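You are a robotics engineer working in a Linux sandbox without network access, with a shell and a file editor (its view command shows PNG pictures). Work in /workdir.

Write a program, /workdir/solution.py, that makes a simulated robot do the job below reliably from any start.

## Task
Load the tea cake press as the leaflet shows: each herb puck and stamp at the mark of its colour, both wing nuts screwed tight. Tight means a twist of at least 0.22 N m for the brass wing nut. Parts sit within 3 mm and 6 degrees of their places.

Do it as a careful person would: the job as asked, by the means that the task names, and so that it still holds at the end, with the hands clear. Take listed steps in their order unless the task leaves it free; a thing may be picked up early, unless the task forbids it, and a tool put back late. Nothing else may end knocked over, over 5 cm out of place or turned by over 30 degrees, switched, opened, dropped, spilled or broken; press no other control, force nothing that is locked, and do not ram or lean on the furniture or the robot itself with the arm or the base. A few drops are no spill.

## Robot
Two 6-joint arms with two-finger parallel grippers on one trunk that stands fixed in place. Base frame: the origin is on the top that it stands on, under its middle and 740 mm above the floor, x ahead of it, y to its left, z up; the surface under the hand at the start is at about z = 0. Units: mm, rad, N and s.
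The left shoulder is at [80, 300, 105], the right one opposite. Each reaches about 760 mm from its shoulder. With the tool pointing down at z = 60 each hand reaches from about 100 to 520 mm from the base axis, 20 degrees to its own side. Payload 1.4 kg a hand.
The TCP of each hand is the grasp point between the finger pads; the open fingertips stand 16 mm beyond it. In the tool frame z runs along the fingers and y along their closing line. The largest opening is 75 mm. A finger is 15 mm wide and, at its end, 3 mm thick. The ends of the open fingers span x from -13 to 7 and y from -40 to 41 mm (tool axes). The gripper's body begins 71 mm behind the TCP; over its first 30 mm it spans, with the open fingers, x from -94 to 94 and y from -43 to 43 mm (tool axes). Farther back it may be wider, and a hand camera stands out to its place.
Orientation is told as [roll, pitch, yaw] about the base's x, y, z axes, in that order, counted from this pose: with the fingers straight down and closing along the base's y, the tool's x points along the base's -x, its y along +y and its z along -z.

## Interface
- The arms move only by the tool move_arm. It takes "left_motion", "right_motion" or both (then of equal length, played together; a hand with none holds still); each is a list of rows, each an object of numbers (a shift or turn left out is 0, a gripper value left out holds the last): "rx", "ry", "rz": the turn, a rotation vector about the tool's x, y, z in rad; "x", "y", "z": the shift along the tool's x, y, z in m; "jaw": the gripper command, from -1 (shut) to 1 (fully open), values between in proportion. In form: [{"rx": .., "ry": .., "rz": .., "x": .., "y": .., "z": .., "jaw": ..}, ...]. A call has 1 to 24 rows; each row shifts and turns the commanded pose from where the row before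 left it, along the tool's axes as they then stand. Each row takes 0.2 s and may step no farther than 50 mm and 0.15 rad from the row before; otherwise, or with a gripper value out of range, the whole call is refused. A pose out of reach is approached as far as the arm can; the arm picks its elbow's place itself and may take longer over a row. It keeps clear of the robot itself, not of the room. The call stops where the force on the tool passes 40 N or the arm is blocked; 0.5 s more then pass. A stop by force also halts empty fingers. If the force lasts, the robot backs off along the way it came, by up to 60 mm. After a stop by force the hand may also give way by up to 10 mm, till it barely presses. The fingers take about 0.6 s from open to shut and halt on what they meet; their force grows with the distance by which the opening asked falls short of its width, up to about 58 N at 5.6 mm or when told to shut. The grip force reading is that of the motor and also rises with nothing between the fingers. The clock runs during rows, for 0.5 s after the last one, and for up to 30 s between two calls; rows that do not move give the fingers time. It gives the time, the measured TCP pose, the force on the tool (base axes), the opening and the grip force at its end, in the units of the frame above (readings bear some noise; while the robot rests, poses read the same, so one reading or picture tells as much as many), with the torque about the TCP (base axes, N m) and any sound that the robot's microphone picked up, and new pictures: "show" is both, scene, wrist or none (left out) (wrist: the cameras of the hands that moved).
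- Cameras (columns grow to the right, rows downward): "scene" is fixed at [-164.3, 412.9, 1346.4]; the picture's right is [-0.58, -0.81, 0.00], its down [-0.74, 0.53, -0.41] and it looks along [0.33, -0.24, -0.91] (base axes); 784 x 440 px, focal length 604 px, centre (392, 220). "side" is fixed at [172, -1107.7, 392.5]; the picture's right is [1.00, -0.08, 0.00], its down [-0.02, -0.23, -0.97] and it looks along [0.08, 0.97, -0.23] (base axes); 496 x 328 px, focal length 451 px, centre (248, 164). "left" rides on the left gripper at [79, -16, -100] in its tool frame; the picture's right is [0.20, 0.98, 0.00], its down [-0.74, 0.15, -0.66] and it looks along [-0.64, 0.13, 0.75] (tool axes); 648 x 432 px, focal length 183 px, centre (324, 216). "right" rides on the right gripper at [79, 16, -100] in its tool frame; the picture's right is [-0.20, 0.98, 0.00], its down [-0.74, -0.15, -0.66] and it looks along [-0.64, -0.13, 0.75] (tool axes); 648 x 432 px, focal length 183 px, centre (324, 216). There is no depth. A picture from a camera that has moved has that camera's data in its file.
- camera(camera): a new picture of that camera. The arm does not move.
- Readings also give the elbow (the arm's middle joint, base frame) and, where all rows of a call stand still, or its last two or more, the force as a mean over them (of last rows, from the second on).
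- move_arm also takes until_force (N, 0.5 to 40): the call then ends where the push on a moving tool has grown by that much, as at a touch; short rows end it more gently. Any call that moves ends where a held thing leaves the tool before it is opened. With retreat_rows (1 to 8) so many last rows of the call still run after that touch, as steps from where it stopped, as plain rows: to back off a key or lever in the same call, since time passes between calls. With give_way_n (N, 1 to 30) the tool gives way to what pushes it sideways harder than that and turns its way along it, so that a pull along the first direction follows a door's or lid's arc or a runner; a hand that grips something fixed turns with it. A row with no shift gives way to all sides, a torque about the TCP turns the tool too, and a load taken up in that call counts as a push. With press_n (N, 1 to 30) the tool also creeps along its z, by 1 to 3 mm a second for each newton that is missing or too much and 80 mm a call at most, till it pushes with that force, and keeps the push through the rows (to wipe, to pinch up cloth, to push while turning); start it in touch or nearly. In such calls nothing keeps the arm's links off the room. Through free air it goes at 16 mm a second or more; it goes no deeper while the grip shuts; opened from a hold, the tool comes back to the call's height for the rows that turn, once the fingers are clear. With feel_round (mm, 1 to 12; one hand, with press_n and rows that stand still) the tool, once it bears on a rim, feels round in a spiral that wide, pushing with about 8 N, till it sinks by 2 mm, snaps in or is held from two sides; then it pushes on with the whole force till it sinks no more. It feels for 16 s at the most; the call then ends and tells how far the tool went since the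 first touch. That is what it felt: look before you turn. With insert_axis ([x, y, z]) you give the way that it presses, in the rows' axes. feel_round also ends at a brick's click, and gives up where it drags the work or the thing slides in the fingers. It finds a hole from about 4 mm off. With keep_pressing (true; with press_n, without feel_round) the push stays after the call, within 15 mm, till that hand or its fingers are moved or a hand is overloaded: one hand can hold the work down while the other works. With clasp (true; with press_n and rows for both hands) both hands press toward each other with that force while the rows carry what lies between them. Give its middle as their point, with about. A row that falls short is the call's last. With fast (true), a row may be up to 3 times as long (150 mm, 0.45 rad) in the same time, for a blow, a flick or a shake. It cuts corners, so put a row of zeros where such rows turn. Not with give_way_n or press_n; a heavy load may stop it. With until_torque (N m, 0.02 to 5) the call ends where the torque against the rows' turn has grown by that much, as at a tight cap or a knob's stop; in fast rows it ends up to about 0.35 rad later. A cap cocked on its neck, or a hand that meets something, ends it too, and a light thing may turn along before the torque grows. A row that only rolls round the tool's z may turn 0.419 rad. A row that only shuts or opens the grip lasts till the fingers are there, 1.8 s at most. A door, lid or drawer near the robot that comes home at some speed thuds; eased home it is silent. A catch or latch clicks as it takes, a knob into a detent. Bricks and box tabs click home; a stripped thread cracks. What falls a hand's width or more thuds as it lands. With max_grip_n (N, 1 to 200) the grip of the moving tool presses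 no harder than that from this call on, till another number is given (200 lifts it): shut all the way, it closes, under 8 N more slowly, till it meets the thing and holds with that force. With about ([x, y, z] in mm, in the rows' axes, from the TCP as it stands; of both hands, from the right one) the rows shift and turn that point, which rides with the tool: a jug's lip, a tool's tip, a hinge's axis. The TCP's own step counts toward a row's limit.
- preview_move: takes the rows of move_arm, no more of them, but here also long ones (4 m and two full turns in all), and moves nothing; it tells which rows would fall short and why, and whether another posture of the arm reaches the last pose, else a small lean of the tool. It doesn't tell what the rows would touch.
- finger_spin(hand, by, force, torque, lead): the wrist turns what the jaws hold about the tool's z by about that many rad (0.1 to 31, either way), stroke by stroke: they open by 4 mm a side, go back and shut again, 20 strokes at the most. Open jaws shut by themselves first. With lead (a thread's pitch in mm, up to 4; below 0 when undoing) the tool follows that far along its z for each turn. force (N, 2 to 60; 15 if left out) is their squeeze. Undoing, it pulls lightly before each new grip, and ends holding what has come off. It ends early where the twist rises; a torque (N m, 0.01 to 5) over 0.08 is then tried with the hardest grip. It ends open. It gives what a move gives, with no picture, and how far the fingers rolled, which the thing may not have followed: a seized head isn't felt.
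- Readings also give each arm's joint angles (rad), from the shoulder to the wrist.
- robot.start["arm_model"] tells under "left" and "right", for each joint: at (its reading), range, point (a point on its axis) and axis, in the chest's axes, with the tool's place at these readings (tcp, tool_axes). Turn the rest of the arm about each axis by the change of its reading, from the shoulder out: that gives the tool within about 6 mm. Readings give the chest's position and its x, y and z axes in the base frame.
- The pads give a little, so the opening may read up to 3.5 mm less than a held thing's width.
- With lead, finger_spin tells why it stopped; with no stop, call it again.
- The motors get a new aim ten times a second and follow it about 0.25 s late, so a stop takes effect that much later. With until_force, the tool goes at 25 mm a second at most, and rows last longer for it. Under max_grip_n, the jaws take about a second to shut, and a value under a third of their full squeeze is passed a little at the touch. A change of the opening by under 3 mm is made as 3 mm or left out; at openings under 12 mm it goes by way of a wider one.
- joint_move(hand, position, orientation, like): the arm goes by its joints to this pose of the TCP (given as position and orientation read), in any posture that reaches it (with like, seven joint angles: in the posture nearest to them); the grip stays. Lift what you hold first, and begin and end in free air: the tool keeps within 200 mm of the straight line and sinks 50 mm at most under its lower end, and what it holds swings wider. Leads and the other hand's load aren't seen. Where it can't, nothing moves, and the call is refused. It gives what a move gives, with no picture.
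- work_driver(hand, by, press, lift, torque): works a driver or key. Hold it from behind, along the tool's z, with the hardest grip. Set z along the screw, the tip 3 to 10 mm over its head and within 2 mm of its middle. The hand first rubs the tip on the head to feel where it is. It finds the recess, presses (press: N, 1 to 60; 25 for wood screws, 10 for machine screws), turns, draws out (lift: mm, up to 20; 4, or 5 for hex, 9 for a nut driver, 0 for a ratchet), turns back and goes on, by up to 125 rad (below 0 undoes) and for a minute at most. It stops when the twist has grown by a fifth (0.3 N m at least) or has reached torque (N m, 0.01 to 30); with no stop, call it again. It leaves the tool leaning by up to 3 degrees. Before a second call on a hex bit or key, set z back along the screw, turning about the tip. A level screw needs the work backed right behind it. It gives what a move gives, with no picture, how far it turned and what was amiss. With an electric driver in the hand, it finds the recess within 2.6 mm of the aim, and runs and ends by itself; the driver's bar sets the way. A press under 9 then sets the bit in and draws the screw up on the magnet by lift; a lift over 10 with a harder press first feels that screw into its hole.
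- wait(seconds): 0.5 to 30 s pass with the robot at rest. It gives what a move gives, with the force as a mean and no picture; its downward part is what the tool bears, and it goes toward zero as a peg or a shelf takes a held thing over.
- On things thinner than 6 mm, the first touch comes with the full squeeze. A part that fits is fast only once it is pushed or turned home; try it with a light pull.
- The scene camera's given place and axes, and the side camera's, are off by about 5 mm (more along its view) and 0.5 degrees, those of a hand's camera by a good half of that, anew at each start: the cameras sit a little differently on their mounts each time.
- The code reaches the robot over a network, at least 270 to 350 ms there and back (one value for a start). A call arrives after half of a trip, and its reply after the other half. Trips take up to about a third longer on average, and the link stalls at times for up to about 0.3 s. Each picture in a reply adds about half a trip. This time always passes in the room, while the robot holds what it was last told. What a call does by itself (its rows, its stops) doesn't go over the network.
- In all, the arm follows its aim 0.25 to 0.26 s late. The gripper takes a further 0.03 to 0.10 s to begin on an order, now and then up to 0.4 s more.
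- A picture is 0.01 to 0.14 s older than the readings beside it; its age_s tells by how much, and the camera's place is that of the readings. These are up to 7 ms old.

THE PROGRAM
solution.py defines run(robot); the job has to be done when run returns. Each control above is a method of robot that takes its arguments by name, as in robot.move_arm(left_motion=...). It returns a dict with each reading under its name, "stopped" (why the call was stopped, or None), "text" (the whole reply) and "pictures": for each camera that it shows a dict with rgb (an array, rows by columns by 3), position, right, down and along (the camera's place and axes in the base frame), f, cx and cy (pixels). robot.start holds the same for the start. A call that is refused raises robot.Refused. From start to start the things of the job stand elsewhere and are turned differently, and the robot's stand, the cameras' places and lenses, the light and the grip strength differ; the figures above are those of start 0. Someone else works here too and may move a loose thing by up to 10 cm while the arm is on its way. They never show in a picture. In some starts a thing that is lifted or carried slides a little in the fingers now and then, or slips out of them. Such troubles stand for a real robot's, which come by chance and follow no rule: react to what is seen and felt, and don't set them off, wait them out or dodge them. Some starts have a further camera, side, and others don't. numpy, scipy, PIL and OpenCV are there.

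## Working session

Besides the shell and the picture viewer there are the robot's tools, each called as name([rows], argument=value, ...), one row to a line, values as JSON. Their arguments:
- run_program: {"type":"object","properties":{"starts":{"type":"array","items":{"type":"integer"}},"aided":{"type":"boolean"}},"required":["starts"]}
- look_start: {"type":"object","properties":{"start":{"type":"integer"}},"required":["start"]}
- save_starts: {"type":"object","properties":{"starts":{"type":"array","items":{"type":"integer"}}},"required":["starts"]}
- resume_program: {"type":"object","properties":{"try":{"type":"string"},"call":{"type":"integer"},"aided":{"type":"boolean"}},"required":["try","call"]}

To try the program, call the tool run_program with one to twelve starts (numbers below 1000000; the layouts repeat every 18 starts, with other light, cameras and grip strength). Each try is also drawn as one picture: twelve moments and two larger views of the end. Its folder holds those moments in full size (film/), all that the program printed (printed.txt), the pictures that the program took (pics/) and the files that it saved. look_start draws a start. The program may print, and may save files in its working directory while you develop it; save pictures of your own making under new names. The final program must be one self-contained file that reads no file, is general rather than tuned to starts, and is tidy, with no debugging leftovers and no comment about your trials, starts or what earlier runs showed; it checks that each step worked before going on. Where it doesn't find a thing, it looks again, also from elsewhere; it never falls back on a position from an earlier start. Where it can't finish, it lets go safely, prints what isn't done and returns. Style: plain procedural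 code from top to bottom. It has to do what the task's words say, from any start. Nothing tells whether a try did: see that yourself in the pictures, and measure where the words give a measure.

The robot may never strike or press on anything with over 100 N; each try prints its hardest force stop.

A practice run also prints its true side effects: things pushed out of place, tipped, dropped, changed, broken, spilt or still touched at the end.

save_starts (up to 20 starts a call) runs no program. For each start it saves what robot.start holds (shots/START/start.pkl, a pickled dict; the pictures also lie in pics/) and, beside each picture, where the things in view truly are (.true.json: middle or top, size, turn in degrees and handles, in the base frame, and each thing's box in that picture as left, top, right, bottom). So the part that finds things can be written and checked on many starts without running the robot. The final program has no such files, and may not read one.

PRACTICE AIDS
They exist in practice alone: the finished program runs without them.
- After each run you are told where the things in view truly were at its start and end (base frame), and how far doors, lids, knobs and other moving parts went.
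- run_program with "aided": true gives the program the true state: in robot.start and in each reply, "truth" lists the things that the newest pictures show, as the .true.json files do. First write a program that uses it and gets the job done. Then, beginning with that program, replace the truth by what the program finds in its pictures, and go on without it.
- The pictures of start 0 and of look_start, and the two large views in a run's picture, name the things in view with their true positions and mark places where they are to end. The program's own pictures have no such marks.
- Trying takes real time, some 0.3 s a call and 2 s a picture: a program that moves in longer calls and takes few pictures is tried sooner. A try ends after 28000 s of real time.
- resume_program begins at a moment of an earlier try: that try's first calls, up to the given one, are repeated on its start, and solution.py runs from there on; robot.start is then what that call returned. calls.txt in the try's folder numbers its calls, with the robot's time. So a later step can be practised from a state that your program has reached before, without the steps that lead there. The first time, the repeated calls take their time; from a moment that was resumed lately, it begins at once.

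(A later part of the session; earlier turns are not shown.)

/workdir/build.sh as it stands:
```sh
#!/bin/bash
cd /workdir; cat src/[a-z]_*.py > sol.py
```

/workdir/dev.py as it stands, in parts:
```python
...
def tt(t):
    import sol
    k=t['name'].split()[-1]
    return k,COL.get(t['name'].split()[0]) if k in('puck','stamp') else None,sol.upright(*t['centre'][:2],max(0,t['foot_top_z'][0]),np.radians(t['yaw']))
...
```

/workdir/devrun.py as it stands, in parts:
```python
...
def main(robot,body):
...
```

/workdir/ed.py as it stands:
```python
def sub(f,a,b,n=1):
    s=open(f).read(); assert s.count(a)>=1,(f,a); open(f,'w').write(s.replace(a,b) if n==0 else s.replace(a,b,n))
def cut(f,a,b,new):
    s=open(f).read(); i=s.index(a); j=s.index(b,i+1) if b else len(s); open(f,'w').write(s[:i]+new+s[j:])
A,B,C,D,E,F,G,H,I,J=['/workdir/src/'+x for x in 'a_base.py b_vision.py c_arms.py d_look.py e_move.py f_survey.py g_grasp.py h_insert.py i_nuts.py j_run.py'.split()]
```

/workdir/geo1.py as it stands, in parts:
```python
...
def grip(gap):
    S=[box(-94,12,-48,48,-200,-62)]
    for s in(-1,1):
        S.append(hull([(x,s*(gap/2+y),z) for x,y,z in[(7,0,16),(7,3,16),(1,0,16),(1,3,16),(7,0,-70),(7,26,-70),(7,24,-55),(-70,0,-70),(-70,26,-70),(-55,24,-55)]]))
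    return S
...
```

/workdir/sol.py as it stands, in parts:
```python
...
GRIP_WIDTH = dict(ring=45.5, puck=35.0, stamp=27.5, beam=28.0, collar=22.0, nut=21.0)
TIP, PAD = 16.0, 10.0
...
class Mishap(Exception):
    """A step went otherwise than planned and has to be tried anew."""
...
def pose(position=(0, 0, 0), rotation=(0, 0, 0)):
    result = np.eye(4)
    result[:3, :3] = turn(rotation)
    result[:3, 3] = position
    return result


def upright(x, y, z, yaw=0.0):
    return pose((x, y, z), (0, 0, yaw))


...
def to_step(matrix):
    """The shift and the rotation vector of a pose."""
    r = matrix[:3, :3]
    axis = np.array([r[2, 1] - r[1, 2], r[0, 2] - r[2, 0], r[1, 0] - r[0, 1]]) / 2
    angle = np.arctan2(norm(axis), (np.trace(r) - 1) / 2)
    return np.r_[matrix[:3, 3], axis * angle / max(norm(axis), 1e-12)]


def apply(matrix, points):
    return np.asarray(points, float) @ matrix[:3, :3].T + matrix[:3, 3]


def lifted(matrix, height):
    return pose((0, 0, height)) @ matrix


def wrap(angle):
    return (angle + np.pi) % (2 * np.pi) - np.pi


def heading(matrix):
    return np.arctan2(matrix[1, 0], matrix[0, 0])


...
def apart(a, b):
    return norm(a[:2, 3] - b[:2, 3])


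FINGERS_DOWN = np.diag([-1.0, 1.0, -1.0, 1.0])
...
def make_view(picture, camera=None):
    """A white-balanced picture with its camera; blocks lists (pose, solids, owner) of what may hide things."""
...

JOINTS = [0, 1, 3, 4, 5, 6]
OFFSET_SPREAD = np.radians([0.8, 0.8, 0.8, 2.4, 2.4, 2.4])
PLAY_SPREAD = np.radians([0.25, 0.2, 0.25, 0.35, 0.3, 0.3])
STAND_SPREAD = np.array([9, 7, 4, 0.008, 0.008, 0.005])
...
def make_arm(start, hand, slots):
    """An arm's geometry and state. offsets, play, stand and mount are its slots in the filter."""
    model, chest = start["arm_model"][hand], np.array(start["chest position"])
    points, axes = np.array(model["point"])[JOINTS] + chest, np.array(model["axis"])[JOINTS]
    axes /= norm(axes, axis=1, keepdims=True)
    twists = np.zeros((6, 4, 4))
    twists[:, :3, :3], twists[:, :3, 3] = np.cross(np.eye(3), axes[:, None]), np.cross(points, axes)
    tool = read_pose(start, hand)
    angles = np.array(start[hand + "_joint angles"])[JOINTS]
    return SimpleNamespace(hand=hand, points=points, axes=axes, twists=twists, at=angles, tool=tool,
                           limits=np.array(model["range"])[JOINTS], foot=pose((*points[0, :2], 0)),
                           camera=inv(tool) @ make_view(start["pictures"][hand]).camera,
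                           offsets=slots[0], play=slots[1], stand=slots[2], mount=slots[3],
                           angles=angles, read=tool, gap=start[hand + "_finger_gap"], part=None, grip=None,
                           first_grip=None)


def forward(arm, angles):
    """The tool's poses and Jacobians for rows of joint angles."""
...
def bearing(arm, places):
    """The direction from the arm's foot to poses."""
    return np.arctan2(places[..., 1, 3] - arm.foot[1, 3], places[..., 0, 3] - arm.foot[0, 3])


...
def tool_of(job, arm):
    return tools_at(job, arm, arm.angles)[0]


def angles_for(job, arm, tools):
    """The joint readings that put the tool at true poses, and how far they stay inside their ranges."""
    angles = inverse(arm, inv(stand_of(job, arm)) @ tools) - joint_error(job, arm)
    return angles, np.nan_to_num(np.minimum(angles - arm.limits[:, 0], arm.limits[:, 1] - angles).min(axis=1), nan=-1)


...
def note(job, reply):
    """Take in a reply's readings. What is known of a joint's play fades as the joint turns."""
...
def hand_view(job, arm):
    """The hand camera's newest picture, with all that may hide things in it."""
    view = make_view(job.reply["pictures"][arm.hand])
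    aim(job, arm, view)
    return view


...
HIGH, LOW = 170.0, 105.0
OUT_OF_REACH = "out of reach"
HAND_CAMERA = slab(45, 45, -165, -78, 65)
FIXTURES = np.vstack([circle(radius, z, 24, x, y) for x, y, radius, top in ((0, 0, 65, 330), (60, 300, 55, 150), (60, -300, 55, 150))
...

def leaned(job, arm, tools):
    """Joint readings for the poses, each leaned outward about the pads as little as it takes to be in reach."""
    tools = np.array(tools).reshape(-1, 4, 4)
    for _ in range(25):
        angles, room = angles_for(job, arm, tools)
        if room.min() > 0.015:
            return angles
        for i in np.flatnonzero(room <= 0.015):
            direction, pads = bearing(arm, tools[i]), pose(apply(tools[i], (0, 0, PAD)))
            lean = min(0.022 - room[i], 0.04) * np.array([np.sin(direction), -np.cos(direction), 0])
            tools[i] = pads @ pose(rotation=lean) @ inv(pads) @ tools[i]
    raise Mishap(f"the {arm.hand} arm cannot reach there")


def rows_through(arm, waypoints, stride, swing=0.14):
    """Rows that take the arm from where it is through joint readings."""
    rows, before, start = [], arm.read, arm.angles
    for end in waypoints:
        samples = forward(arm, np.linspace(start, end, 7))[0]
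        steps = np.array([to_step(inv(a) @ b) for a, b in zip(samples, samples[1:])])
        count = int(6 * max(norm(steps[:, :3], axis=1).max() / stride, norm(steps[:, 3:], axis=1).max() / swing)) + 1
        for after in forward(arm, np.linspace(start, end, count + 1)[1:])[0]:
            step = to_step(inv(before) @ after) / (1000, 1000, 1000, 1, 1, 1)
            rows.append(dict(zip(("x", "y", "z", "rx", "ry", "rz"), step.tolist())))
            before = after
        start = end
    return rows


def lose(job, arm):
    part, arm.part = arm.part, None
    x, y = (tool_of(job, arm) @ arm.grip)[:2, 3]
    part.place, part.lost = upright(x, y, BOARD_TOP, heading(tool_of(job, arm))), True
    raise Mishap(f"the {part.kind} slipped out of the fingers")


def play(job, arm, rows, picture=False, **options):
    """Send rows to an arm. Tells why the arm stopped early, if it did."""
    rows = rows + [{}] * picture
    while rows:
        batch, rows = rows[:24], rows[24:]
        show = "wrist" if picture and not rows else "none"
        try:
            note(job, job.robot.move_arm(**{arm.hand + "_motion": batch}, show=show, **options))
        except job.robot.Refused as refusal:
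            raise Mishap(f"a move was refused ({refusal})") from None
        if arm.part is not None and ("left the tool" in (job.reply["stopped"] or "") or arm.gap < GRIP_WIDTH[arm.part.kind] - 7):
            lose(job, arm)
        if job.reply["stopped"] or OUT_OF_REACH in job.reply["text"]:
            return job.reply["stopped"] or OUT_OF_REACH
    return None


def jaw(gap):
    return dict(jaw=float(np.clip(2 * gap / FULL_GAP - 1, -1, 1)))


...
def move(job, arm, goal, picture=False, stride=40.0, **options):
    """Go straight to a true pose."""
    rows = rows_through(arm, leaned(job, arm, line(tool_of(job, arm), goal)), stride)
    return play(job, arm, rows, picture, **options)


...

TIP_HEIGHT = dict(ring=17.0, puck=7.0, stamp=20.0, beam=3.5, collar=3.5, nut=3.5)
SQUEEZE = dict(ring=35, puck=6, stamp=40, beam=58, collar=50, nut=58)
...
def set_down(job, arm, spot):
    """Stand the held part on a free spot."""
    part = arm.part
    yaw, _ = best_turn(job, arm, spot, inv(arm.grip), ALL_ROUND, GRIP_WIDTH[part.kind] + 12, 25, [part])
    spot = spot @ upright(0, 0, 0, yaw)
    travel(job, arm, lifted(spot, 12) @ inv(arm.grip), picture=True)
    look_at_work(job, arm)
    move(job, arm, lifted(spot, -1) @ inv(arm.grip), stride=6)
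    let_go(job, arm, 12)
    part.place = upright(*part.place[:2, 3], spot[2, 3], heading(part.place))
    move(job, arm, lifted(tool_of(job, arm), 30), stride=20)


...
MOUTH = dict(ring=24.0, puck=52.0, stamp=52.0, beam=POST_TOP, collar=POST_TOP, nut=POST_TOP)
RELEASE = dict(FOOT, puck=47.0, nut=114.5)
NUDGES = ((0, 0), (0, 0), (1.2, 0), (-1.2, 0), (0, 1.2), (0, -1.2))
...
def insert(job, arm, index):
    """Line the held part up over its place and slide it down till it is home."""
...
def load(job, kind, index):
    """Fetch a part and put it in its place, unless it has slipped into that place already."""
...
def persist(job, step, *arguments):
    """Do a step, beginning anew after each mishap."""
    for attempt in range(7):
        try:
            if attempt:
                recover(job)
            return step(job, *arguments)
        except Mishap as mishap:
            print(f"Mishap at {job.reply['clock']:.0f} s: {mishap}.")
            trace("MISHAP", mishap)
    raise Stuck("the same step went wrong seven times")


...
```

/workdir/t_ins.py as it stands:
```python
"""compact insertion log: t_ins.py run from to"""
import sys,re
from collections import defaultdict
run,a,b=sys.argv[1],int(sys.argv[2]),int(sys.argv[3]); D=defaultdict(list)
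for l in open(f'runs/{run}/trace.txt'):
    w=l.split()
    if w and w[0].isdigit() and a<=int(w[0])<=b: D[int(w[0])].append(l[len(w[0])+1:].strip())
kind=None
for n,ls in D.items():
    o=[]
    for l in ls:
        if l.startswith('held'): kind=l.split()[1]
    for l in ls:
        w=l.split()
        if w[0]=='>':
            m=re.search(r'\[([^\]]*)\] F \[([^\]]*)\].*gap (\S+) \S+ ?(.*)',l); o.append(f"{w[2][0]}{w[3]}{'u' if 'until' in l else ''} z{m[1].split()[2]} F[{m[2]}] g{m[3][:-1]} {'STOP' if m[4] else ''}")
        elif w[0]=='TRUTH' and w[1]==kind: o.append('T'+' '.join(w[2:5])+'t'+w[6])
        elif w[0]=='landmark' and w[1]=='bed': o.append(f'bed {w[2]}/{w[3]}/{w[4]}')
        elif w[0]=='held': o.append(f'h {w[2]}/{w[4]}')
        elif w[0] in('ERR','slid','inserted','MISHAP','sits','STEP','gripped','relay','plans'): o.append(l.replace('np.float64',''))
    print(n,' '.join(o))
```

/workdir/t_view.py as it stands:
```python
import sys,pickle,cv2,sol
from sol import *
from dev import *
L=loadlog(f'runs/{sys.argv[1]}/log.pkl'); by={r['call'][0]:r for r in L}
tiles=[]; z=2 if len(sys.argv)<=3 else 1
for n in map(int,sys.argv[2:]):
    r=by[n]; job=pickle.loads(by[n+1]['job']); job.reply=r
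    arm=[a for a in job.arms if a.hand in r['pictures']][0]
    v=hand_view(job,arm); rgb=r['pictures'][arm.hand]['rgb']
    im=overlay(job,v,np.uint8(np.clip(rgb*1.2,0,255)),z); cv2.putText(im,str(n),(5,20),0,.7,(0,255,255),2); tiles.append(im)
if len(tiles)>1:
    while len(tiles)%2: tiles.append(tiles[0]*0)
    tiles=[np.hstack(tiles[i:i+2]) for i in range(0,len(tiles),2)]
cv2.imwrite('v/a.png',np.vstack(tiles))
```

```bash
cd /workdir; grep -c "out of reach" runs/017_start*/trace.txt; grep "out of reach\|cannot reach" runs/017_start2[047]/trace.txt | cut -c1-260; python - <<'E'
from ed import *
cut(E,'def leaned(','def lose(','''def leaned(job, arm, tools):
    """Joint readings for the poses, each leaned outward about the pads as little as it takes to be in reach."""
    tools = np.array(tools).reshape(-1, 4, 4)
    for _ in range(25):
        angles, room = angles_for(job, arm, tools)
        if room.min() > arm.margin:
            return angles
        for i in np.flatnonzero(room <= arm.margin):
            direction, pads = bearing(arm, tools[i]), pose(apply(tools[i], (0, 0, PAD)))
            lean = min(arm.margin + 0.007 - room[i], 0.04) * np.array([np.sin(direction), -np.cos(direction), 0])
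            tools[i] = pads @ pose(rotation=lean) @ inv(pads) @ tools[i]
    raise Mishap(f"the {arm.hand} arm cannot reach there")


def rows_through(arm, waypoints, stride, swing=0.14):
    """Rows that take the arm from where it is through joint readings. A joint that was pushed
    past the end of its range comes back in one row, since the arm follows no row that ends out there."""
    start = np.clip(arm.angles, arm.limits[:, 0] + arm.margin, arm.limits[:, 1] - arm.margin)
    path = [start] if np.abs(start - arm.angles).max() > 0.01 else []
    for end in waypoints:
        samples = forward(arm, np.linspace(start, end, 7))[0]
        steps = np.array([to_step(inv(a) @ b) for a, b in zip(samples, samples[1:])])
        count = int(6 * max(norm(steps[:, :3], axis=1).max() / stride, norm(steps[:, 3:], axis=1).max() / swing)) + 1
        path += list(np.linspace(start, end, count + 1)[1:])
        start = end
    tools = [arm.read, *forward(arm, np.array(path))[0]]
    steps = [to_step(inv(a) @ b) / (1000, 1000, 1000, 1, 1, 1) for a, b in zip(tools, tools[1:])]
    return [dict(zip(("x", "y", "z", "rx", "ry", "rz"), step.tolist())) for step in steps]


''')
sub(E,'''        if job.reply["stopped"] or OUT_OF_REACH in job.reply["text"]:
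            return job.reply["stopped"] or OUT_OF_REACH
''','''        if OUT_OF_REACH in job.reply["text"]:
            arm.margin = min(arm.margin + 0.02, 0.055)
            return job.reply["stopped"] or OUT_OF_REACH
        if job.reply["stopped"]:
            return job.reply["stopped"]
''')
sub(C,'first_grip=None)','first_grip=None, margin=REACH_MARGIN)')
sub(C,'JOINTS = [0, 1, 3, 4, 5, 6]\n','JOINTS = [0, 1, 3, 4, 5, 6]\nREACH_MARGIN = 0.015\n')
sub(J,'''    """Do a step, beginning anew after each mishap."""
''','''    """Do a step, beginning anew after each mishap."""
    for arm in job.arms:
        arm.margin = REACH_MARGIN
''')
sub(G,'puck=7.0, stamp','puck=8.5, stamp')
sub(H,'puck=47.0','puck=44.5')
sub(G,"move(job, arm, lifted(spot, -1) @ inv(arm.grip), stride=6)","move(job, arm, lifted(spot, -2) @ inv(arm.grip), stride=6, until_force=12)")
E
./build.sh; python t_ins.py 017_start27 42 60
```

```text
runs/017_start20/trace.txt:1
runs/017_start21/trace.txt:44
runs/017_start24/trace.txt:0
runs/017_start27/trace.txt:0
runs/017_start20/trace.txt:82 > move_arm left 1  [198.2 90.0 25.0] F [-1.3 -0.9 2.1] Mz 0.03 gap 46.90 0.10  left hand out of reach, approached as far as the arm can: row 1 (row 1: the arm can't take that pose from this posture; short by 0.0 mm and 0.052 rad)
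runs/017_start27/trace.txt:55 MISHAP the left arm cannot reach there
42 l3 z80.9 F[1.2 -1.0 -1.5] g52.5  bed 0.67/0.57/1.70 sits ring 0.61 0.65 [0.5 0.2 0.2 | 0.1 0.1 0.0] STEP placing puck 1 116.70 plans [(13.8), (inf)]
43 l15 z64.4 F[-0.1 0.0 0.9] g52.5 
44 l2 z41.3 F[-0.1 -0.3 0.9] g52.5 
45 l1 z28.2 F[-0.2 0.1 2.2] g52.5 
46 l1 z28.1 F[-2.4 -1.0 -0.7] g52.5 
47 l1 z28.3 F[0.9 0.4 0.3] g32.4  gripped puck 32.40 [-0.4 0.1 0.7 | 0.1 -0.0 -0.1]
48 l2 z47.8 F[-0.3 -0.1 -0.9] g32.4 
49 l24 z152.4 F[3.2 -1.9 0.8] g32.4 
50 l14 z97.6 F[-1.0 0.9 0.5] g32.4  T[-55.7 -0.7 69.0]t1 bed 0.77/0.64/0.48 h 0.64/0.64 slid 0.00 0.71 [1.0 0.4 -1.6 | -0.2 -3.6 -0.1] ERR [-0.9 0.8 42.4 | -0.2 -3.6 -0.1]
51 l2 z87.6 F[1.4 -1.2 0.5] g32.4  T[-52.9 0.8 59.0]t2 bed 0.78/0.64/0.61 h 0.77/0.58 ERR [1.2 -0.4 31.8 | -0.2 -0.4 0.1]
52 l2 z87.1 F[0.5 -1.2 -0.2] g32.4  T[-53.9 0.6 58.0]t2 bed 0.78/0.64/1.51 h 0.74/0.58 ERR [0.0 -0.4 31.2 | -0.1 0.1 -0.0]
53 l3u z77.1 F[1.7 -1.2 1.1] g32.4  T[-53.9 0.6 48.0]t2 bed 0.78/0.63/2.34 h 0.17/0.24 slid 0.50 0.57 [-4.1 -1.0 6.4 | 0.3 -16.6 -0.0] ERR [-7.3 -1.0 30.8 | 0.3 12.3 -0.0] inserted 7.41 7.82
54 l3 z77.9 F[-1.2 0.7 -1.6] g32.4  T[-51.7 5.1 48.0]t10 bed 0.70/0.63/1.96 h 0.28/0.70 ERR [-2.1 0.9 32.2 | 0.5 0.6 -0.2]
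55 l2 z76.8 F[-1.8 0.4 0.2] g32.4  T[-49.7 5.5 47.0]t10 bed 0.70/0.63/1.36 h 0.23/0.70 slid 0.25 0.45 [7.8 -0.4 -2.4 | 0.1 2.8 -0.0] ERR [5.1 -0.2 28.7 | 0.2 17.2 -0.2] MISHAP the left arm cannot reach there
56 l23 z38.7 F[0.6 -0.2 1.1] g32.4  bed 0.60/0.31/0.53 h 0.32/0.54 slid -0.50 0.55 [-1.0 0.9 -6.6 | -0.2 -1.5 0.1]
57 l6 z22.7 F[-3.5 -0.2 -0.3] g32.4 
58 l1 z22.7 F[0.0 0.1 0.0] g47.4 
59 l2 z51.2 F[-1.0 -0.2 -2.0] g47.4  plans [(13.7), (inf)]
60 l9 z59.4 F[-0.4 -0.3 0.9] g53.4  bed 0.67/0.40/1.12
```

```bash
cd /workdir; echo "017_start21 50" > resume.txt; cat > solution.py <<'E'
import sys
sys.path.insert(0,'/workdir')
import devrun,sol
from sol import *
def body(job):
    for a in job.arms: a.margin=0.015; a.first_grip=a.grip
    persist(job,load,"stamp",0)
def run(robot): devrun.main(robot,body)
E
```

```text
(no output)
```

resume_program(try="017_start21", call=50, aided=true)

```text
start 21: the program ran to its end; ended at 136 s after 13 calls; force stops 0; side effects: none; picture: runs/018_start21/film.png
truly, at the start (base frame, mm): press bed middle [279.0, 140.0, 59.0], turned -3.0 degrees; mould ring middle [234.0, 441.0, 25.0], turned -90.0 degrees; hawthorn puck middle [305.0, 275.0, 16.0], turned -90.0 degrees; red stamp middle [367.0, -192.0, 27.0], turned -95.0 degrees; mould ring middle [234.0, 358.0, 25.0], turned -90.0 degrees; chrysanthemum puck middle [307.0, 460.0, 16.0], turned 160.0 degrees; yellow stamp middle [311.0, -324.0, 27.0], turned 49.0 degrees; mould ring middle [234.0, 275.0, 25.0], turned -90.0 degrees; mint puck middle [307.0, 367.0, 16.0], turned 77.0 degrees; green stamp middle [341.0, -138.0, 27.0], turned -90.0 degrees; press beam middle [367.0, 358.0, 15.0], turned -90.0 degrees; black collar middle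 [277.0, -213.0, 15.0], turned -128.0 degrees; black collar middle [404.0, -239.0, 7.0], turned 180.0 degrees; brass wing nut middle [283.0, -105.0, 20.0], turned 150.0 degrees; brass wing nut middle [236.0, -307.0, 20.0], turned 102.0 degrees; mould board middle [294.0, 358.0, 6.0], turned -90.0 degrees
truly, at the end (base frame, mm): press bed middle [279.0, 140.0, 59.0], turned -3.0 degrees; mould ring middle [279.0, 140.0, 35.0], turned 179.0 degrees; hawthorn puck middle [225.0, 143.0, 32.0], turned -86.0 degrees; red stamp middle [224.0, 143.0, 59.0], turned -65.0 degrees; mould ring middle [225.0, 143.0, 35.0], turned -156.0 degrees; chrysanthemum puck middle [307.0, 460.0, 16.0], turned 160.0 degrees; yellow stamp middle [311.0, -324.0, 27.0], turned 49.0 degrees; mould ring middle [333.0, 138.0, 35.0], turned -44.0 degrees; mint puck middle [307.0, 367.0, 16.0], turned 77.0 degrees; green stamp middle [341.0, -138.0, 27.0], turned -90.0 degrees; press beam middle [367.0, 358.0, 15.0], turned -90.0 degrees; black collar middle [277.0, -213.0, 15.0], turned -128.0 degrees; black collar middle [404.0, -239.0, 7.0], turned 180.0 degrees; brass wing nut middle [283.0, -105.0, 20.0], turned 150.0 degrees; brass wing nut middle [236.0, -307.0, 20.0], turned 102.0 degrees; mould board middle [294.0, 358.0, 6.0], turned -90.0 degrees
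calls 63 pics 9 real 27 s clock 135.4
```

```bash
cd /workdir; python t_ins.py 018_start21 50 70; grep "TRUTH puck" runs/018_start21/trace.txt; echo "017_start21 61" > resume.txt; cat > solution.py <<'E'
import sys
sys.path.insert(0,'/workdir')
import devrun,sol
from sol import *
def body(job):
    for a in job.arms: a.margin=0.015; a.first_grip=a.grip
    arm=job.arms[0]; print(arm.angles)
    print(move(job,arm,lifted(tool_of(job,arm),30)), arm.angles)
    print(move(job,arm,lifted(tool_of(job,arm),20)), arm.angles)
def run(robot): devrun.main(robot,body)
E
```

```text
50 plans [(inf), (2.3)]
51 r6 z85.3 F[-0.3 0.0 0.3] g46.0 
52 r2 z60.8 F[-0.1 -0.1 0.8] g46.0 
53 r2 z38.9 F[0.5 0.8 1.3] g46.0 
54 r1 z38.2 F[1.6 0.2 3.0] g26.2  gripped stamp 26.20 [1.1 0.7 1.2 | 0.1 0.1 -0.3]
55 r2 z58.1 F[0.2 -0.2 -2.0] g26.2 
56 l7 z167.9 F[-0.3 -0.2 -1.3] g41.6 
57 r20 z101.5 F[-1.3 -3.9 -2.6] g26.2  T[-60.0 -1.1 62.0]t3 bed 0.74/0.65/1.55 h 0.65/0.59 ERR [-3.7 2.5 23.8 | -0.9 0.2 0.3]
58 r2 z92.6 F[1.1 5.1 -0.8] g26.2  T[-54.0 -0.8 53.0]t3 bed 0.76/0.63/2.58 h 0.58/0.61 ERR [0.6 -1.7 14.3 | -0.3 0.1 -0.3]
59 r2 z95.6 F[2.3 8.2 0.3] g26.2  T[-54.1 0.2 56.0]t3 bed 0.76/0.63/0.89 h 0.60/0.59 ERR [0.9 -0.9 17.1 | -0.1 -0.1 -0.1]
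60 r2 z93.4 F[1.1 3.6 -0.9] g26.2  T[-55.0 -0.9 54.0]t3 bed 0.77/0.63/6.42 h 0.59/0.59 ERR [-0.0 -1.1 15.3 | -0.0 -0.1 -0.1]
61 r4u z78.1 F[0.4 1.2 1.9] g26.2  T[-54.1 1.2 39.0]t3 bed 0.75/0.61/0.92 h 0.38/0.33 ERR [2.1 -0.4 0.7 | 0.1 -0.4 -0.1] inserted 2.17 0.73
62 r1 z77.8 F[-1.5 -3.1 -1.5] g34.1  T[-55.1 0.1 40.0]t0
63 r3 z109.8 F[-1.2 -2.4 -1.0] g34.1  bed 0.71/0.70/3.40 sits stamp 0.68 0.59 [-0.3 0.0 0.8 | 1.1 -0.1 -0.0]
61 TRUTH puck [-54.1 0.2 24.0] tilt 2 yaw -86.00
62 TRUTH puck [-54.1 0.2 24.0] tilt 0 yaw -86.00
```

resume_program(try="017_start21", call=61, aided=true)

```text
start 21: the program ran to its end; ended at 136 s after 2 calls; force stops 1, the hardest at 63 N; side effects: press herbs yellow is still touched; press bed is still touched; picture: runs/019_start21/film.png
truly, at the start (base frame, mm): press bed middle [279.0, 140.0, 59.0], turned -3.0 degrees; mould ring middle [234.0, 441.0, 25.0], turned -90.0 degrees; hawthorn puck middle [305.0, 275.0, 16.0], turned -90.0 degrees; red stamp middle [367.0, -192.0, 27.0], turned -95.0 degrees; mould ring middle [234.0, 358.0, 25.0], turned -90.0 degrees; chrysanthemum puck middle [307.0, 460.0, 16.0], turned 160.0 degrees; yellow stamp middle [311.0, -324.0, 27.0], turned 49.0 degrees; mould ring middle [234.0, 275.0, 25.0], turned -90.0 degrees; mint puck middle [307.0, 367.0, 16.0], turned 77.0 degrees; green stamp middle [341.0, -138.0, 27.0], turned -90.0 degrees; press beam middle [367.0, 358.0, 15.0], turned -90.0 degrees; black collar middle [277.0, -213.0, 15.0], turned -128.0 degrees; black collar middle [404.0, -239.0, 7.0], turned 180.0 degrees; brass wing nut middle [283.0, -105.0, 20.0], turned 150.0 degrees; brass wing nut middle [236.0, -307.0, 20.0], turned 102.0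 degrees; mould board middle [294.0, 358.0, 6.0], turned -90.0 degrees
truly, at the end (base frame, mm): press bed middle [279.0, 140.0, 59.0], turned -3.0 degrees; mould ring middle [279.0, 140.0, 35.0], turned 179.0 degrees; hawthorn puck middle [225.0, 143.0, 38.0], turned -86.0 degrees; red stamp middle [367.0, -192.0, 27.0], turned -95.0 degrees; mould ring middle [225.0, 143.0, 35.0], turned -156.0 degrees; chrysanthemum puck middle [268.0, 138.0, 88.0], turned 123.0 degrees; yellow stamp middle [311.0, -324.0, 27.0], turned 49.0 degrees; mould ring middle [333.0, 138.0, 35.0], turned -44.0 degrees; mint puck middle [307.0, 367.0, 16.0], turned 77.0 degrees; green stamp middle [341.0, -138.0, 27.0], turned -90.0 degrees; press beam middle [367.0, 358.0, 15.0], turned -90.0 degrees; black collar middle [277.0, -213.0, 15.0], turned -128.0 degrees; black collar middle [404.0, -239.0, 7.0], turned 180.0 degrees; brass wing nut middle [283.0, -105.0, 20.0], turned 150.0 degrees; brass wing nut middle [236.0, -307.0, 20.0], turned 102.0 degrees; stamp board middle [291.0, -218.0, 6.0], turned -90.0 degrees
[0.44 0.48 1.5  1.56 1.32 0.28]
out of reach [0.44 0.47 1.5  1.56 1.32 0.28]
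out of reach [0.44 0.47 1.5  1.56 1.32 0.28]
calls 63 pics 1 real 3 s clock 135.8
```

```bash
cd /workdir; python - <<'E'
import pickle,numpy as np
L=pickle.load(open('runs/019_start21/log.pkl','rb'))
for r in L[1:-1]:
    n=r['call'][0]
    k=r['call'][2]; rows=k.get('left_motion',[])
    print(n,len(rows),{a:round(b,4) for a,b in rows[0].items()} if rows else '',r['left_position'],r['left_joint angles'],r['stopped'])
    print('   ',[l for l in r['text'].split('\n') if 'reach' in l])
print(r['text'])
E
```

```text
62 3 {'x': -0.0095, 'y': -0.0024, 'z': 0.0015, 'rx': 0.0113, 'ry': -0.039, 'rz': 0.0104} [273.8, 141.4, 100.7] [0.436, 0.475, 0.0, 1.501, 1.562, 1.318, 0.283] None
    ['left hand out of reach, approached as far as the arm can: row 1 (row 1: joint 4 at its end (1 is at the shoulder); short by 10.0 mm and 0.035 rad)']
63 2 {'x': -0.0138, 'y': -0.0035, 'z': 0.0021, 'rx': 0.0165, 'ry': -0.0567, 'rz': 0.0152} [273.8, 141.4, 100.7] [0.436, 0.475, 0.0, 1.503, 1.562, 1.318, 0.283] None
    ['left hand out of reach, approached as far as the arm can: row 1 (row 1: joint 4 at its end (1 is at the shoulder); short by 15.0 mm and 0.052 rad)']
clock: 135.8
left_position: [273.8, 141.4, 100.7]
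left_orientation: [-0.126, 0.45, -0.131]
left_wrist_force: [2.0, -1.9, 16.3]
left_moment: [-0.02, -1.95, -0.09]
left_finger_gap: 32.3
left_grasp_force: 8.6
left_joint angles: [0.436, 0.475, 0.0, 1.503, 1.562, 1.318, 0.283]
left_elbow: [186.9, 241.1, 340.3]
left hand out of reach, approached as far as the arm can: row 1 (row 1: joint 4 at its end (1 is at the shoulder); short by 15.0 mm and 0.052 rad)
right_position: [302.4, -207.7, 170.4]
right_orientation: [0.005, 0.002, 0.37]
right_wrist_force: [-1.1, 0.0, -2.3]
right_moment: [-0.02, -0.01, 0.0]
right_finger_gap: 75.0
right_grasp_force: 0.0
right_joint angles: [0.361, 0.134, 0.0, 1.503, 1.506, 1.566, -0.009]
right_elbow: [111.9, -280.0, 367.0]
left joints allow a turn about the tool's z of: [0.0, 0.0]
chest position: [-0.1, 0.1, 104.9]
chest axes: [[1.0, 0.0, 0.0002], [0.0, 1.0, 0.0001], [-0.0002, -0.0001, 1.0]]
stops so far: 1, the hardest at 63 N
```

```bash
cd /workdir; cat > solution.py <<'E'
import sys
sys.path.insert(0,'/workdir')
import devrun,sol
from sol import *
def body(job):
    for a in job.arms: a.margin=0.015; a.first_grip=a.grip
    arm=job.arms[0]; print(arm.angles); R=job.robot
    def rep(r): note(job,r); print(arm.angles,r['left_moment'],r['stopped'],[l for l in r['text'].split('\n') if 'reach' in l])
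    for rows in ([dict(z=-0.02)],[dict(ry=-0.14)],[dict(ry=0.14)],[dict(z=0.002)],[dict(x=-0.03,ry=-0.14)]):
        print(rows,R.preview_move(left_motion=rows)['text'][:400])
    r=job.reply
    p=np.array(r['left_position'])+(0,0,25); o=np.array(r['left_orientation'])+(0,-0.2,0)
    try: rep(R.joint_move(hand='left',position=p.tolist(),orientation=o.tolist()))
    except R.Refused as e: print('refused',e)
    print(move(job,arm,lifted(tool_of(job,arm),20)), arm.angles)
def run(robot): devrun.main(robot,body)
E
```

```text
(no output)
```

resume_program(try="017_start21", call=61, aided=true)

```text
start 21: the program ran to its end; ended at 134 s after 1 calls; force stops 0; side effects: press herbs yellow is still touched; press bed is still touched; picture: runs/020_start21/film.png
truly, at the start (base frame, mm): press bed middle [279.0, 140.0, 59.0], turned -3.0 degrees; mould ring middle [234.0, 441.0, 25.0], turned -90.0 degrees; hawthorn puck middle [305.0, 275.0, 16.0], turned -90.0 degrees; red stamp middle [367.0, -192.0, 27.0], turned -95.0 degrees; mould ring middle [234.0, 358.0, 25.0], turned -90.0 degrees; chrysanthemum puck middle [307.0, 460.0, 16.0], turned 160.0 degrees; yellow stamp middle [311.0, -324.0, 27.0], turned 49.0 degrees; mould ring middle [234.0, 275.0, 25.0], turned -90.0 degrees; mint puck middle [307.0, 367.0, 16.0], turned 77.0 degrees; green stamp middle [341.0, -138.0, 27.0], turned -90.0 degrees; press beam middle [367.0, 358.0, 15.0], turned -90.0 degrees; black collar middle [277.0, -213.0, 15.0], turned -128.0 degrees; black collar middle [404.0, -239.0, 7.0], turned 180.0 degrees; brass wing nut middle [283.0, -105.0, 20.0], turned 150.0 degrees; brass wing nut middle [236.0, -307.0, 20.0], turned 102.0 degrees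; mould board middle [294.0, 358.0, 6.0], turned -90.0 degrees
truly, at the end (base frame, mm): press bed middle [279.0, 140.0, 59.0], turned -3.0 degrees; mould ring middle [279.0, 140.0, 35.0], turned 179.0 degrees; hawthorn puck middle [225.0, 143.0, 38.0], turned -86.0 degrees; red stamp middle [367.0, -192.0, 27.0], turned -95.0 degrees; mould ring middle [225.0, 143.0, 35.0], turned -156.0 degrees; chrysanthemum puck middle [268.0, 138.0, 88.0], turned 123.0 degrees; yellow stamp middle [311.0, -324.0, 27.0], turned 49.0 degrees; mould ring middle [333.0, 138.0, 35.0], turned -44.0 degrees; mint puck middle [307.0, 367.0, 16.0], turned 77.0 degrees; green stamp middle [341.0, -138.0, 27.0], turned -90.0 degrees; press beam middle [367.0, 358.0, 15.0], turned -90.0 degrees; black collar middle [277.0, -213.0, 15.0], turned -128.0 degrees; black collar middle [404.0, -239.0, 7.0], turned 180.0 degrees; brass wing nut middle [283.0, -105.0, 20.0], turned 150.0 degrees; brass wing nut middle [236.0, -307.0, 20.0], turned 102.0 degrees; stamp board middle [291.0, -218.0, 6.0], turned -90.0 degrees
[0.44 0.48 1.5  1.56 1.32 0.28]
Traceback (most recent call last):
  File "solution.py", line 10, in body
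    print(rows,R.preview_move(left_motion=rows)['text'][:400])
               ~~~~~~~~~~~~~~^^^^^^^^^^^^^^^^^^
  File "/workdir/devrun.py", line 21, in call
    if r.get('truth') and s.job is not None and h: s.truth(r,h)
                                                   ~~~~~~~^^^^^
  File "/workdir/devrun.py", line 28, in truth
    p=sol.pose(r[h+'_position'])
               ~^^^^^^^^^^^^^^^
KeyError: 'left_position'
calls 62 pics 1 real 1 s clock 133.5
```

```bash
cd /workdir; sed -i "s/if r.get('truth') and s.job is not None and h: s.truth(r,h)/if r.get('truth') and s.job is not None and h and h+'_position' in r: s.truth(r,h)/" devrun.py
```

```text
(no output)
```

resume_program(try="017_start21", call=61, aided=true)

```text
start 21: the program ran to its end; ended at 138 s after 7 calls; force stops 0; side effects: press herbs yellow is still touched; picture: runs/021_start21/film.png
truly, at the start (base frame, mm): press bed middle [279.0, 140.0, 59.0], turned -3.0 degrees; mould ring middle [234.0, 441.0, 25.0], turned -90.0 degrees; hawthorn puck middle [305.0, 275.0, 16.0], turned -90.0 degrees; red stamp middle [367.0, -192.0, 27.0], turned -95.0 degrees; mould ring middle [234.0, 358.0, 25.0], turned -90.0 degrees; chrysanthemum puck middle [307.0, 460.0, 16.0], turned 160.0 degrees; yellow stamp middle [311.0, -324.0, 27.0], turned 49.0 degrees; mould ring middle [234.0, 275.0, 25.0], turned -90.0 degrees; mint puck middle [307.0, 367.0, 16.0], turned 77.0 degrees; green stamp middle [341.0, -138.0, 27.0], turned -90.0 degrees; press beam middle [367.0, 358.0, 15.0], turned -90.0 degrees; black collar middle [277.0, -213.0, 15.0], turned -128.0 degrees; black collar middle [404.0, -239.0, 7.0], turned 180.0 degrees; brass wing nut middle [283.0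, -105.0, 20.0], turned 150.0 degrees; brass wing nut middle [236.0, -307.0, 20.0], turned 102.0 degrees; mould board middle [294.0, 358.0, 6.0], turned -90.0 degrees
truly, at the end (base frame, mm): press bed middle [279.0, 140.0, 59.0], turned -3.0 degrees; mould ring middle [279.0, 140.0, 35.0], turned 179.0 degrees; hawthorn puck middle [225.0, 143.0, 38.0], turned -86.0 degrees; red stamp middle [367.0, -192.0, 27.0], turned -95.0 degrees; mould ring middle [225.0, 143.0, 35.0], turned -156.0 degrees; chrysanthemum puck middle [270.0, 137.0, 132.0], turned 124.0 degrees; yellow stamp middle [311.0, -324.0, 27.0], turned 49.0 degrees; mould ring middle [333.0, 138.0, 35.0], turned -44.0 degrees; mint puck middle [307.0, 367.0, 16.0], turned 77.0 degrees; green stamp middle [341.0, -138.0, 27.0], turned -90.0 degrees; press beam middle [367.0, 358.0, 15.0], turned -90.0 degrees; black collar middle [277.0, -213.0, 15.0], turned -128.0 degrees; black collar middle [404.0, -239.0, 7.0], turned 180.0 degrees; brass wing nut middle [283.0, -105.0, 20.0], turned 150.0 degrees; brass wing nut middle [236.0, -307.0, 20.0], turned 102.0 degrees; stamp board middle [291.0, -218.0, 6.0], turned -90.0 degrees
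[0.44 0.48 1.5  1.56 1.32 0.28]
[{'z': -0.02}] left hand would fall short: row 1 (row 1: joint 4 at its end (1 is at the shoulder); short by 20.0 mm and 0.0 rad; no clear posture reaches the last pose from here; it does with the tool turned by [-0.017, -0.262, 0.017] rad about the base axes)
[{'ry': -0.14}] every row is in reach
[{'ry': 0.14}] left hand would fall short: row 1 (row 1: joint 4 at its end (1 is at the shoulder); short by 0.0 mm and 0.14 rad; no clear posture reaches the last pose from here; it does with the tool turned by [-0.017, -0.262, 0.017] rad about the base axes)
[{'z': 0.002}] every row is in reach
[{'x': -0.03, 'ry': -0.14}] left hand would fall short: row 1 (row 1: joint 4 at its end (1 is at the shoulder); short by 30.0 mm and 0.14 rad; another posture of the arm reaches the last pose)
[0.46 0.3  1.56 1.48 1.37 0.33] [-0.04, 0.0, 0.0] None []
None [0.46 0.25 1.52 1.52 1.37 0.33]
calls 68 pics 1 real 6 s clock 137.5
```

```bash
cd /workdir; python - <<'E'
from ed import *
cut(E,'def rows_through(','def lose(','''def rows_through(arm, waypoints, stride, swing=0.14):
    """Rows that take the arm from where it is through joint readings."""
    path = [arm.angles]
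    for end in waypoints:
        samples = forward(arm, np.linspace(path[-1], end, 7))[0]
        steps = np.array([to_step(inv(a) @ b) for a, b in zip(samples, samples[1:])])
        count = int(6 * max(norm(steps[:, :3], axis=1).max() / stride, norm(steps[:, 3:], axis=1).max() / swing)) + 1
        path += list(np.linspace(path[-1], end, count + 1)[1:])
    tools = [arm.read, *forward(arm, np.array(path[1:]))[0]]
    steps = [to_step(inv(a) @ b) / (1000, 1000, 1000, 1, 1, 1) for a, b in zip(tools, tools[1:])]
    return [dict(zip(("x", "y", "z", "rx", "ry", "rz"), step.tolist())) for step in steps]


def back_into_range(job, arm):
    """An arm follows no rows while a joint is pushed past the end of its range; lift the hand out of that by the joints."""
    arm.margin = min(arm.margin + 0.02, 0.055)
    if ((arm.angles < arm.limits[:, 0]) | (arm.angles > arm.limits[:, 1])).any():
        goal = forward(arm, leaned(job, arm, lifted(tool_of(job, arm), 20)))[0][0] @ FINGERS_DOWN
        orientation = [np.arctan2(goal[2, 1], goal[2, 2]), -np.arcsin(goal[2, 0]), heading(goal)]
        note(job, job.robot.joint_move(hand=arm.hand, position=goal[:3, 3].tolist(), orientation=list(map(float, orientation))))


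''')
cut(E,'def play(','def jaw(','''def play(job, arm, rows, picture=False, **options):
    """Send rows to an arm. Tells why the arm stopped early, if it did."""
    rows = rows + [{}] * picture
    while rows:
        batch, rows = rows[:24], rows[24:]
        show = "wrist" if picture and not rows else "none"
        note(job, job.robot.move_arm(**{arm.hand + "_motion": batch}, show=show, **options))
        stopped = job.reply["stopped"] or ("out of reach" if "out of reach" in job.reply["text"] else None)
        if arm.part is not None and ("left the tool" in (stopped or "") or arm.gap < GRIP_WIDTH[arm.part.kind] - 7):
            lose(job, arm)
        if stopped == "out of reach":
            back_into_range(job, arm)
        if stopped:
            return stopped
    return None


''')
sub(E,'OUT_OF_REACH = "out of reach"\n','')
sub(J,'except Mishap as mishap:','except (Mishap, job.robot.Refused) as mishap:')
sub(D,'''    view = make_view(job.reply["pictures"][arm.hand])
''','''    view = make_view(job.reply["pictures"].get(arm.hand) or job.robot.camera(camera=arm.hand)["pictures"][arm.hand])
''')
E
./build.sh; cat > solution.py <<'E'
import sys
sys.path.insert(0,'/workdir')
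import devrun,sol
def run(robot): devrun.main(robot,sol.do_job)
E
python t_carry.py '017*'; python - <<'E'
import pickle
L=pickle.load(open('/workdir/runs/019_start21/log.pkl','rb'))
print(L[1].keys())
E
```

```text
017_start20 puck left [-2.0 -1.1 -1.8 -1.7 43.0] [-2.4 -1.3 -2.1 -0.6 44.0] [-1.9 -1.4 -2.2 -0.7 45.0]
017_start24 stamp right [-2.4 -0.4 -1.8 1.4 96.0] [-1.7 -0.8 -1.8 -1.8 97.0] [-2.3 -0.6 -2.0 -1.8 98.0]
017_start24 beam left [2.7 0.3 -2.7 0.5 123.0] [2.1 1.6 -0.4 -0.4 124.0] [3.1 1.5 -2.2 1.5 125.0]
017_start24 collar right [-1.4 3.3 -1.1 -0.5 136.0]
017_start24 collar left [-0.8 2.1 -1.2 0.9 216.0] [-0.2 1.6 -1.3 0.3 217.0] [-0.1 2.3 -1.6 -0.7 218.0]
017_start27 beam left [3.1 0.2 -4.0 -1.7 146.0] [3.8 0.5 -3.4 -2.9 147.0] [3.7 0.8 -3.1 -2.8 148.0]
ring 12 xy med 0.67 rms 0.74 max 1.40 z 0.16 0.40 tilt 0.13 0.29
puck 13 xy med 1.11 rms 1.24 max 2.37 z -2.06 0.61 tilt -0.73 1.30
stamp 9 xy med 1.35 rms 1.47 max 2.37 z -1.28 0.39 tilt -0.49 2.78
beam 3 xy med 3.47 rms 3.07 max 3.76 z -1.75 1.29 tilt -0.40 1.79
collar 10 xy med 0.92 rms 1.65 max 3.61 z 0.62 1.02 tilt -0.57 0.72
nut 6 xy med 0.89 rms 1.15 max 2.18 z -0.37 0.95 tilt -0.46 0.76
dict_keys(['stopped', 'text', 'clock', 'left_position', 'left_orientation', 'left_wrist_force', 'left_moment', 'left_finger_gap', 'left_grasp_force', 'left_joint angles', 'left_elbow', 'left hand out of reach, approached as far as the arm can', 'right_position', 'right_orientation', 'right_wrist_force', 'right_moment', 'right_finger_gap', 'right_grasp_force', 'right_joint angles', 'right_elbow', "left joints allow a turn about the tool's z of", 'chest position', 'chest axes', 'stops so far', 'truth', 'pictures', 'call', 'job'])
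```

```bash
cd /workdir; cat > t_pickz.py <<'E'
import sys,pickle,glob
from sol import *
from dev import *
R={}
for run in sorted(glob.glob('runs/'+sys.argv[1])):
    L=pickle.load(open(run+'/log.pkl','rb')); T=[]
    for i,r in enumerate(L[:-1]):
        k=r['call'][2]
        if 'max_grip_n' in k and 'job' in L[i+1]:
            j0=pickle.loads(r['job']); j1=pickle.loads(L[i+1]['job'])
            for a0,a1 in zip(j0.arms,j1.arms):
                if a1.part is not None and a0.part is None:
                    p=a1.part; lm=min(j1.landmarks,key=lambda l:apart(l.place,p.place))
                    tb=[t for t in T if t[0]==lm.kind and apart(t[2],lm.place)<40]; tp=[t for t in T if t[0]==p.kind and apart(t[2],p.place)<25]
                    if not tb or not tp: continue
                    B=tb[0][2].copy(); B[2,3]=0
                    if abs(wrap(heading(B)-heading(lm.place)))>1.5: B=B@upright(0,0,0,np.pi)
                    true=lm.place@inv(B)@tp[0][2]
                    tool=tool_of(j1,a1)
                    e=tool[:3,:3].T@(p.place[:3,3]-true[:3,3])
                    R.setdefault(p.kind,[]).append(np.r_[e,p.place[2,3]-true[2,3],a1.grip[0,3],a1.grip[2,3]])
        if r.get('truth'):
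            new=[tt(t)+(t,) for t in r['truth']]; T=new+[t for t in T if t[0] in('board','bed')][:6]
for k,v in R.items(): v=np.array(v); print(k,len(v),'mean',v.mean(0).round(1),'sd',v.std(0).round(1))
E
python t_pickz.py '017*'
```

```text
ring 12 mean [-1.1 -0.1  0.9 -0.9  1.  32.3] sd [0.7 0.6 0.6 0.6 2.5 0.7]
puck 13 mean [-1.4  0.3  2.  -2.   0.4 22.2] sd [0.9 0.7 0.8 0.7 0.7 0.3]
stamp 9 mean [-1.5  0.2  1.9 -1.3  4.9 35.4] sd [0.9 0.4 0.9 0.5 3.9 1.1]
beam 3 mean [ 1.4  0.7  1.3 -1.2 -0.1 19.4] sd [1.8 0.6 1.6 1.7 0.9 0.5]
collar 10 mean [-0.8  0.2  1.1 -1.   1.7 19.3] sd [1.2 0.6 0.8 0.7 1.4 0.8]
nut 9 mean [-0.5 -0.1  0.4 -0.4  0.3 18.9] sd [0.8 1.3 0.2 0.3 1.1 0.5]
```

```bash
cd /workdir; python t_ins.py 017_start24 116 129; python t_ins.py 017_start27 139 155;  python t_view.py 017_start24 117 118 124 125
```

```text
116 l3 z107.9 F[-0.7 0.2 -0.6] g34.2  bed 0.76/0.71/0.27 sits stamp 0.47 0.62 [0.2 -0.2 -0.8 | -0.1 0.1 0.0] STEP placing beam 1 278.80 plans [(2.8), (inf)]
117 l24 z151.0 F[-0.7 -1.2 -1.5] g46.2 
118 l6 z66.3 F[-0.5 -0.1 0.4] g46.2 
119 l2 z41.6 F[-0.6 -0.2 1.2] g46.2 
120 l1 z28.8 F[-1.2 -0.3 2.0] g46.2 
121 l1 z28.4 F[1.5 0.9 3.5] g27.7  gripped beam 27.70 [1.1 0.4 0.4 | -0.1 -0.1 -0.1]
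122 l2 z46.5 F[-1.8 -0.4 -3.6] g27.7 
123 l21 z154.3 F[-1.3 0.3 -3.3] g27.7  T[-5.1 0.7 131.0]t1 bed 0.81/0.19/4.77 h 0.62/0.49 ERR [2.4 -1.0 51.2 | 0.4 -1.6 0.1]
124 l2 z149.2 F[0.4 -1.7 -1.0] g27.7  T[-3.2 0.0 124.0]t2 bed 0.84/0.18/0.82 h 0.68/0.50 slid 0.00 0.79 [3.6 -0.3 -0.6 | -2.5 1.0 0.3] ERR [4.0 -1.1 45.3 | -2.4 0.5 -0.1]
125 l2 z148.6 F[0.2 0.6 -2.8] g27.7  T[-0.3 -0.9 124.0]t1 bed 0.87/0.19/3.43 h 0.80/0.51 ERR [1.2 -0.0 44.8 | -0.9 0.1 0.2]
126 l2 z150.1 F[0.9 -0.3 -2.5] g27.7  T[0.0 0.0 125.0]t2 bed 0.87/0.19/1.04 h 0.80/0.51 ERR [0.5 -0.9 46.6 | -0.4 0.1 -0.1]
127 l9u z101.9 F[-0.2 0.5 -1.2] g27.7  T[0.9 -0.3 78.0]t2 bed 0.90/0.32/6.98 h 0.41/0.46 ERR [-0.4 0.1 0.5 | 0.2 -0.0 -0.0] inserted 0.44 0.49
128 l1 z101.5 F[1.8 -1.9 -0.6] g34.7  T[0.9 -0.3 78.0]t0
129 l3 z154.9 F[-1.5 1.6 -0.9] g34.7  bed 0.58/0.73/1.59 sits beam 0.72 0.61 [-0.3 -0.1 -1.9 | 0.8 0.3 0.1] STEP placing collar 1 308.90 plans [(inf), (inf)] relay [266.0 -48.0 8.0] 0.03 2.43
139 l2 z40.5 F[-3.0 -2.5 -0.7] g45.9 
140 l1 z29.4 F[1.0 2.9 6.2] g45.9 
141 l1 z28.7 F[-1.5 -0.6 8.4] g45.9 
142 l1 z28.2 F[-3.5 1.0 12.1] g45.9 
143 l1 z28.1 F[-3.1 3.1 14.3] g45.9 
144 l1 z28.0 F[-2.9 0.4 10.6] g27.6  gripped beam 27.60 [0.1 -6.7 -0.8 | 1.7 0.4 -0.5]
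145 l2 z39.3 F[-2.5 -1.0 -3.5] g27.6 
146 l22 z155.3 F[1.2 -1.2 -1.0] g27.6  T[-5.3 1.1 130.0]t3 bed 0.85/0.19/3.99 h 0.77/0.48 ERR [1.2 -1.3 53.3 | 1.0 -1.1 0.0]
147 l2 z147.7 F[-0.2 -1.7 -1.6] g27.6  T[-4.9 -0.9 121.0]t3 bed 0.88/0.18/0.89 h 0.78/0.48 ERR [-0.0 0.3 45.9 | 0.0 -0.3 -0.4]
148 l2 z147.8 F[-1.1 -0.6 -3.0] g27.6  T[-4.9 -0.9 121.0]t3 bed 0.89/0.18/0.69 h 0.76/0.48 ERR [0.6 0.1 46.0 | 0.2 -0.1 -0.1]
149 l9u z139.1 F[0.0 -0.2 -0.1] g27.6 STOP T[-4.9 -0.9 118.0]t0 bed 0.88/0.18/2.00 h 0.72/0.46 ERR [0.3 0.3 37.5 | 0.2 -3.1 -0.1] inserted 0.70 37.47
150 l2 z143.7 F[-1.5 0.2 -3.8] g27.6  T[-8.4 1.6 119.0]t3 bed 0.93/0.24/1.26 h 0.68/0.46 slid 0.00 0.81 [5.1 0.6 -1.2 | 1.3 1.4 0.4] ERR [7.4 -0.9 43.2 | 1.3 0.7 0.4]
151 l2 z146.2 F[2.0 -2.1 -1.1] g27.6  T[0.2 -1.0 121.0]t3 bed 0.95/0.33/1.58 h 0.80/0.48 ERR [-0.6 0.8 44.9 | -0.1 0.8 0.0]
152 l2 z148.4 F[1.3 -0.9 -1.0] g27.6  T[0.2 -1.0 124.0]t2 bed 0.94/0.31/2.78 h 0.81/0.49 ERR [-0.0 0.5 47.0 | -0.2 0.3 -0.1]
153 l9u z100.0 F[2.4 -0.3 0.3] g27.6  T[0.0 0.0 76.0]t2 bed 0.93/0.35/2.94 h 0.41/0.46 slid 0.00 0.64 [2.0 0.3 -1.2 | -0.3 1.0 0.4] ERR [2.1 0.6 -1.9 | -0.5 1.1 0.3] inserted 2.35 -1.85
154 l1 z99.9 F[-0.4 0.9 0.2] g34.5  T[0.0 0.0 78.0]t0
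155 l3 z153.6 F[-1.8 1.2 -2.2] g34.5  bed 0.58/0.72/0.98 sits beam 0.66 0.84 [-0.0 0.1 -1.8 | 0.3 0.8 -0.1] STEP placing collar 1 375.90 plans [(2.2), (inf)]Traceback (most recent call last):
  File "/workdir/t_view.py", line 8, in <module>
    arm=[a for a in job.arms if a.hand in r['pictures']][0]
        ~~~~~~~~~~~~~~~~~~~~~~~~~~~~~~~~~~~~~~~~~~~~~~~~^^^
IndexError: list index out of range
```

```bash
cd /workdir; cat t_view.py
```

```text
import sys,pickle,cv2,sol
from sol import *
from dev import *
L=loadlog(f'runs/{sys.argv[1]}/log.pkl'); by={r['call'][0]:r for r in L}
tiles=[]; z=2 if len(sys.argv)<=3 else 1
for n in map(int,sys.argv[2:]):
    r=by[n]; job=pickle.loads(by[n+1]['job']); job.reply=r
    arm=[a for a in job.arms if a.hand in r['pictures']][0]
    v=hand_view(job,arm); rgb=r['pictures'][arm.hand]['rgb']
    im=overlay(job,v,np.uint8(np.clip(rgb*1.2,0,255)),z); cv2.putText(im,str(n),(5,20),0,.7,(0,255,255),2); tiles.append(im)
if len(tiles)>1:
    while len(tiles)%2: tiles.append(tiles[0]*0)
    tiles=[np.hstack(tiles[i:i+2]) for i in range(0,len(tiles),2)]
cv2.imwrite('v/a.png',np.vstack(tiles))
```

```bash
cd /workdir; python t_view.py 017_start27 138 139 147 151; grep "^1\(39\|4[0-4]\) " runs/017_start27/trace.txt | cut -c1-200
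```

```text
139 > move_arm left 2  [359.2 484.2 40.5] F [-3.0 -2.5 -0.7] Mz -0.02 gap 45.90 0.00 
139 landmark board 0.99 0.37 0.52 [-0.4 -0.1 -0.1 | 0.1 0.0 -0.0]
139 part beam None 0.72 1.00 0.84 [-3.1 0.2 0.2 | 0.3 -0.6 -0.2]
140 > move_arm left 1  [360.1 480.7 29.4] F [1.0 2.9 6.2] Mz 0.02 gap 45.90 0.00 
141 > move_arm left 1  [360.0 480.8 28.7] F [-1.5 -0.6 8.4] Mz 0.02 gap 45.90 0.10 
142 > move_arm left 1  [360.0 480.7 28.2] F [-3.5 1.0 12.1] Mz 0.00 gap 45.90 0.00 
143 > move_arm left 1  [360.0 480.7 28.1] F [-3.1 3.1 14.3] Mz 0.02 gap 45.90 0.00 
144 > move_arm left 1 {'max_grip_n': 58} [366.5 481.3 28.0] F [-2.9 0.4 10.6] Mz 0.02 gap 27.60 50.90 
144 gripped beam 27.60 [0.1 -6.7 -0.8 | 1.7 0.4 -0.5]
```

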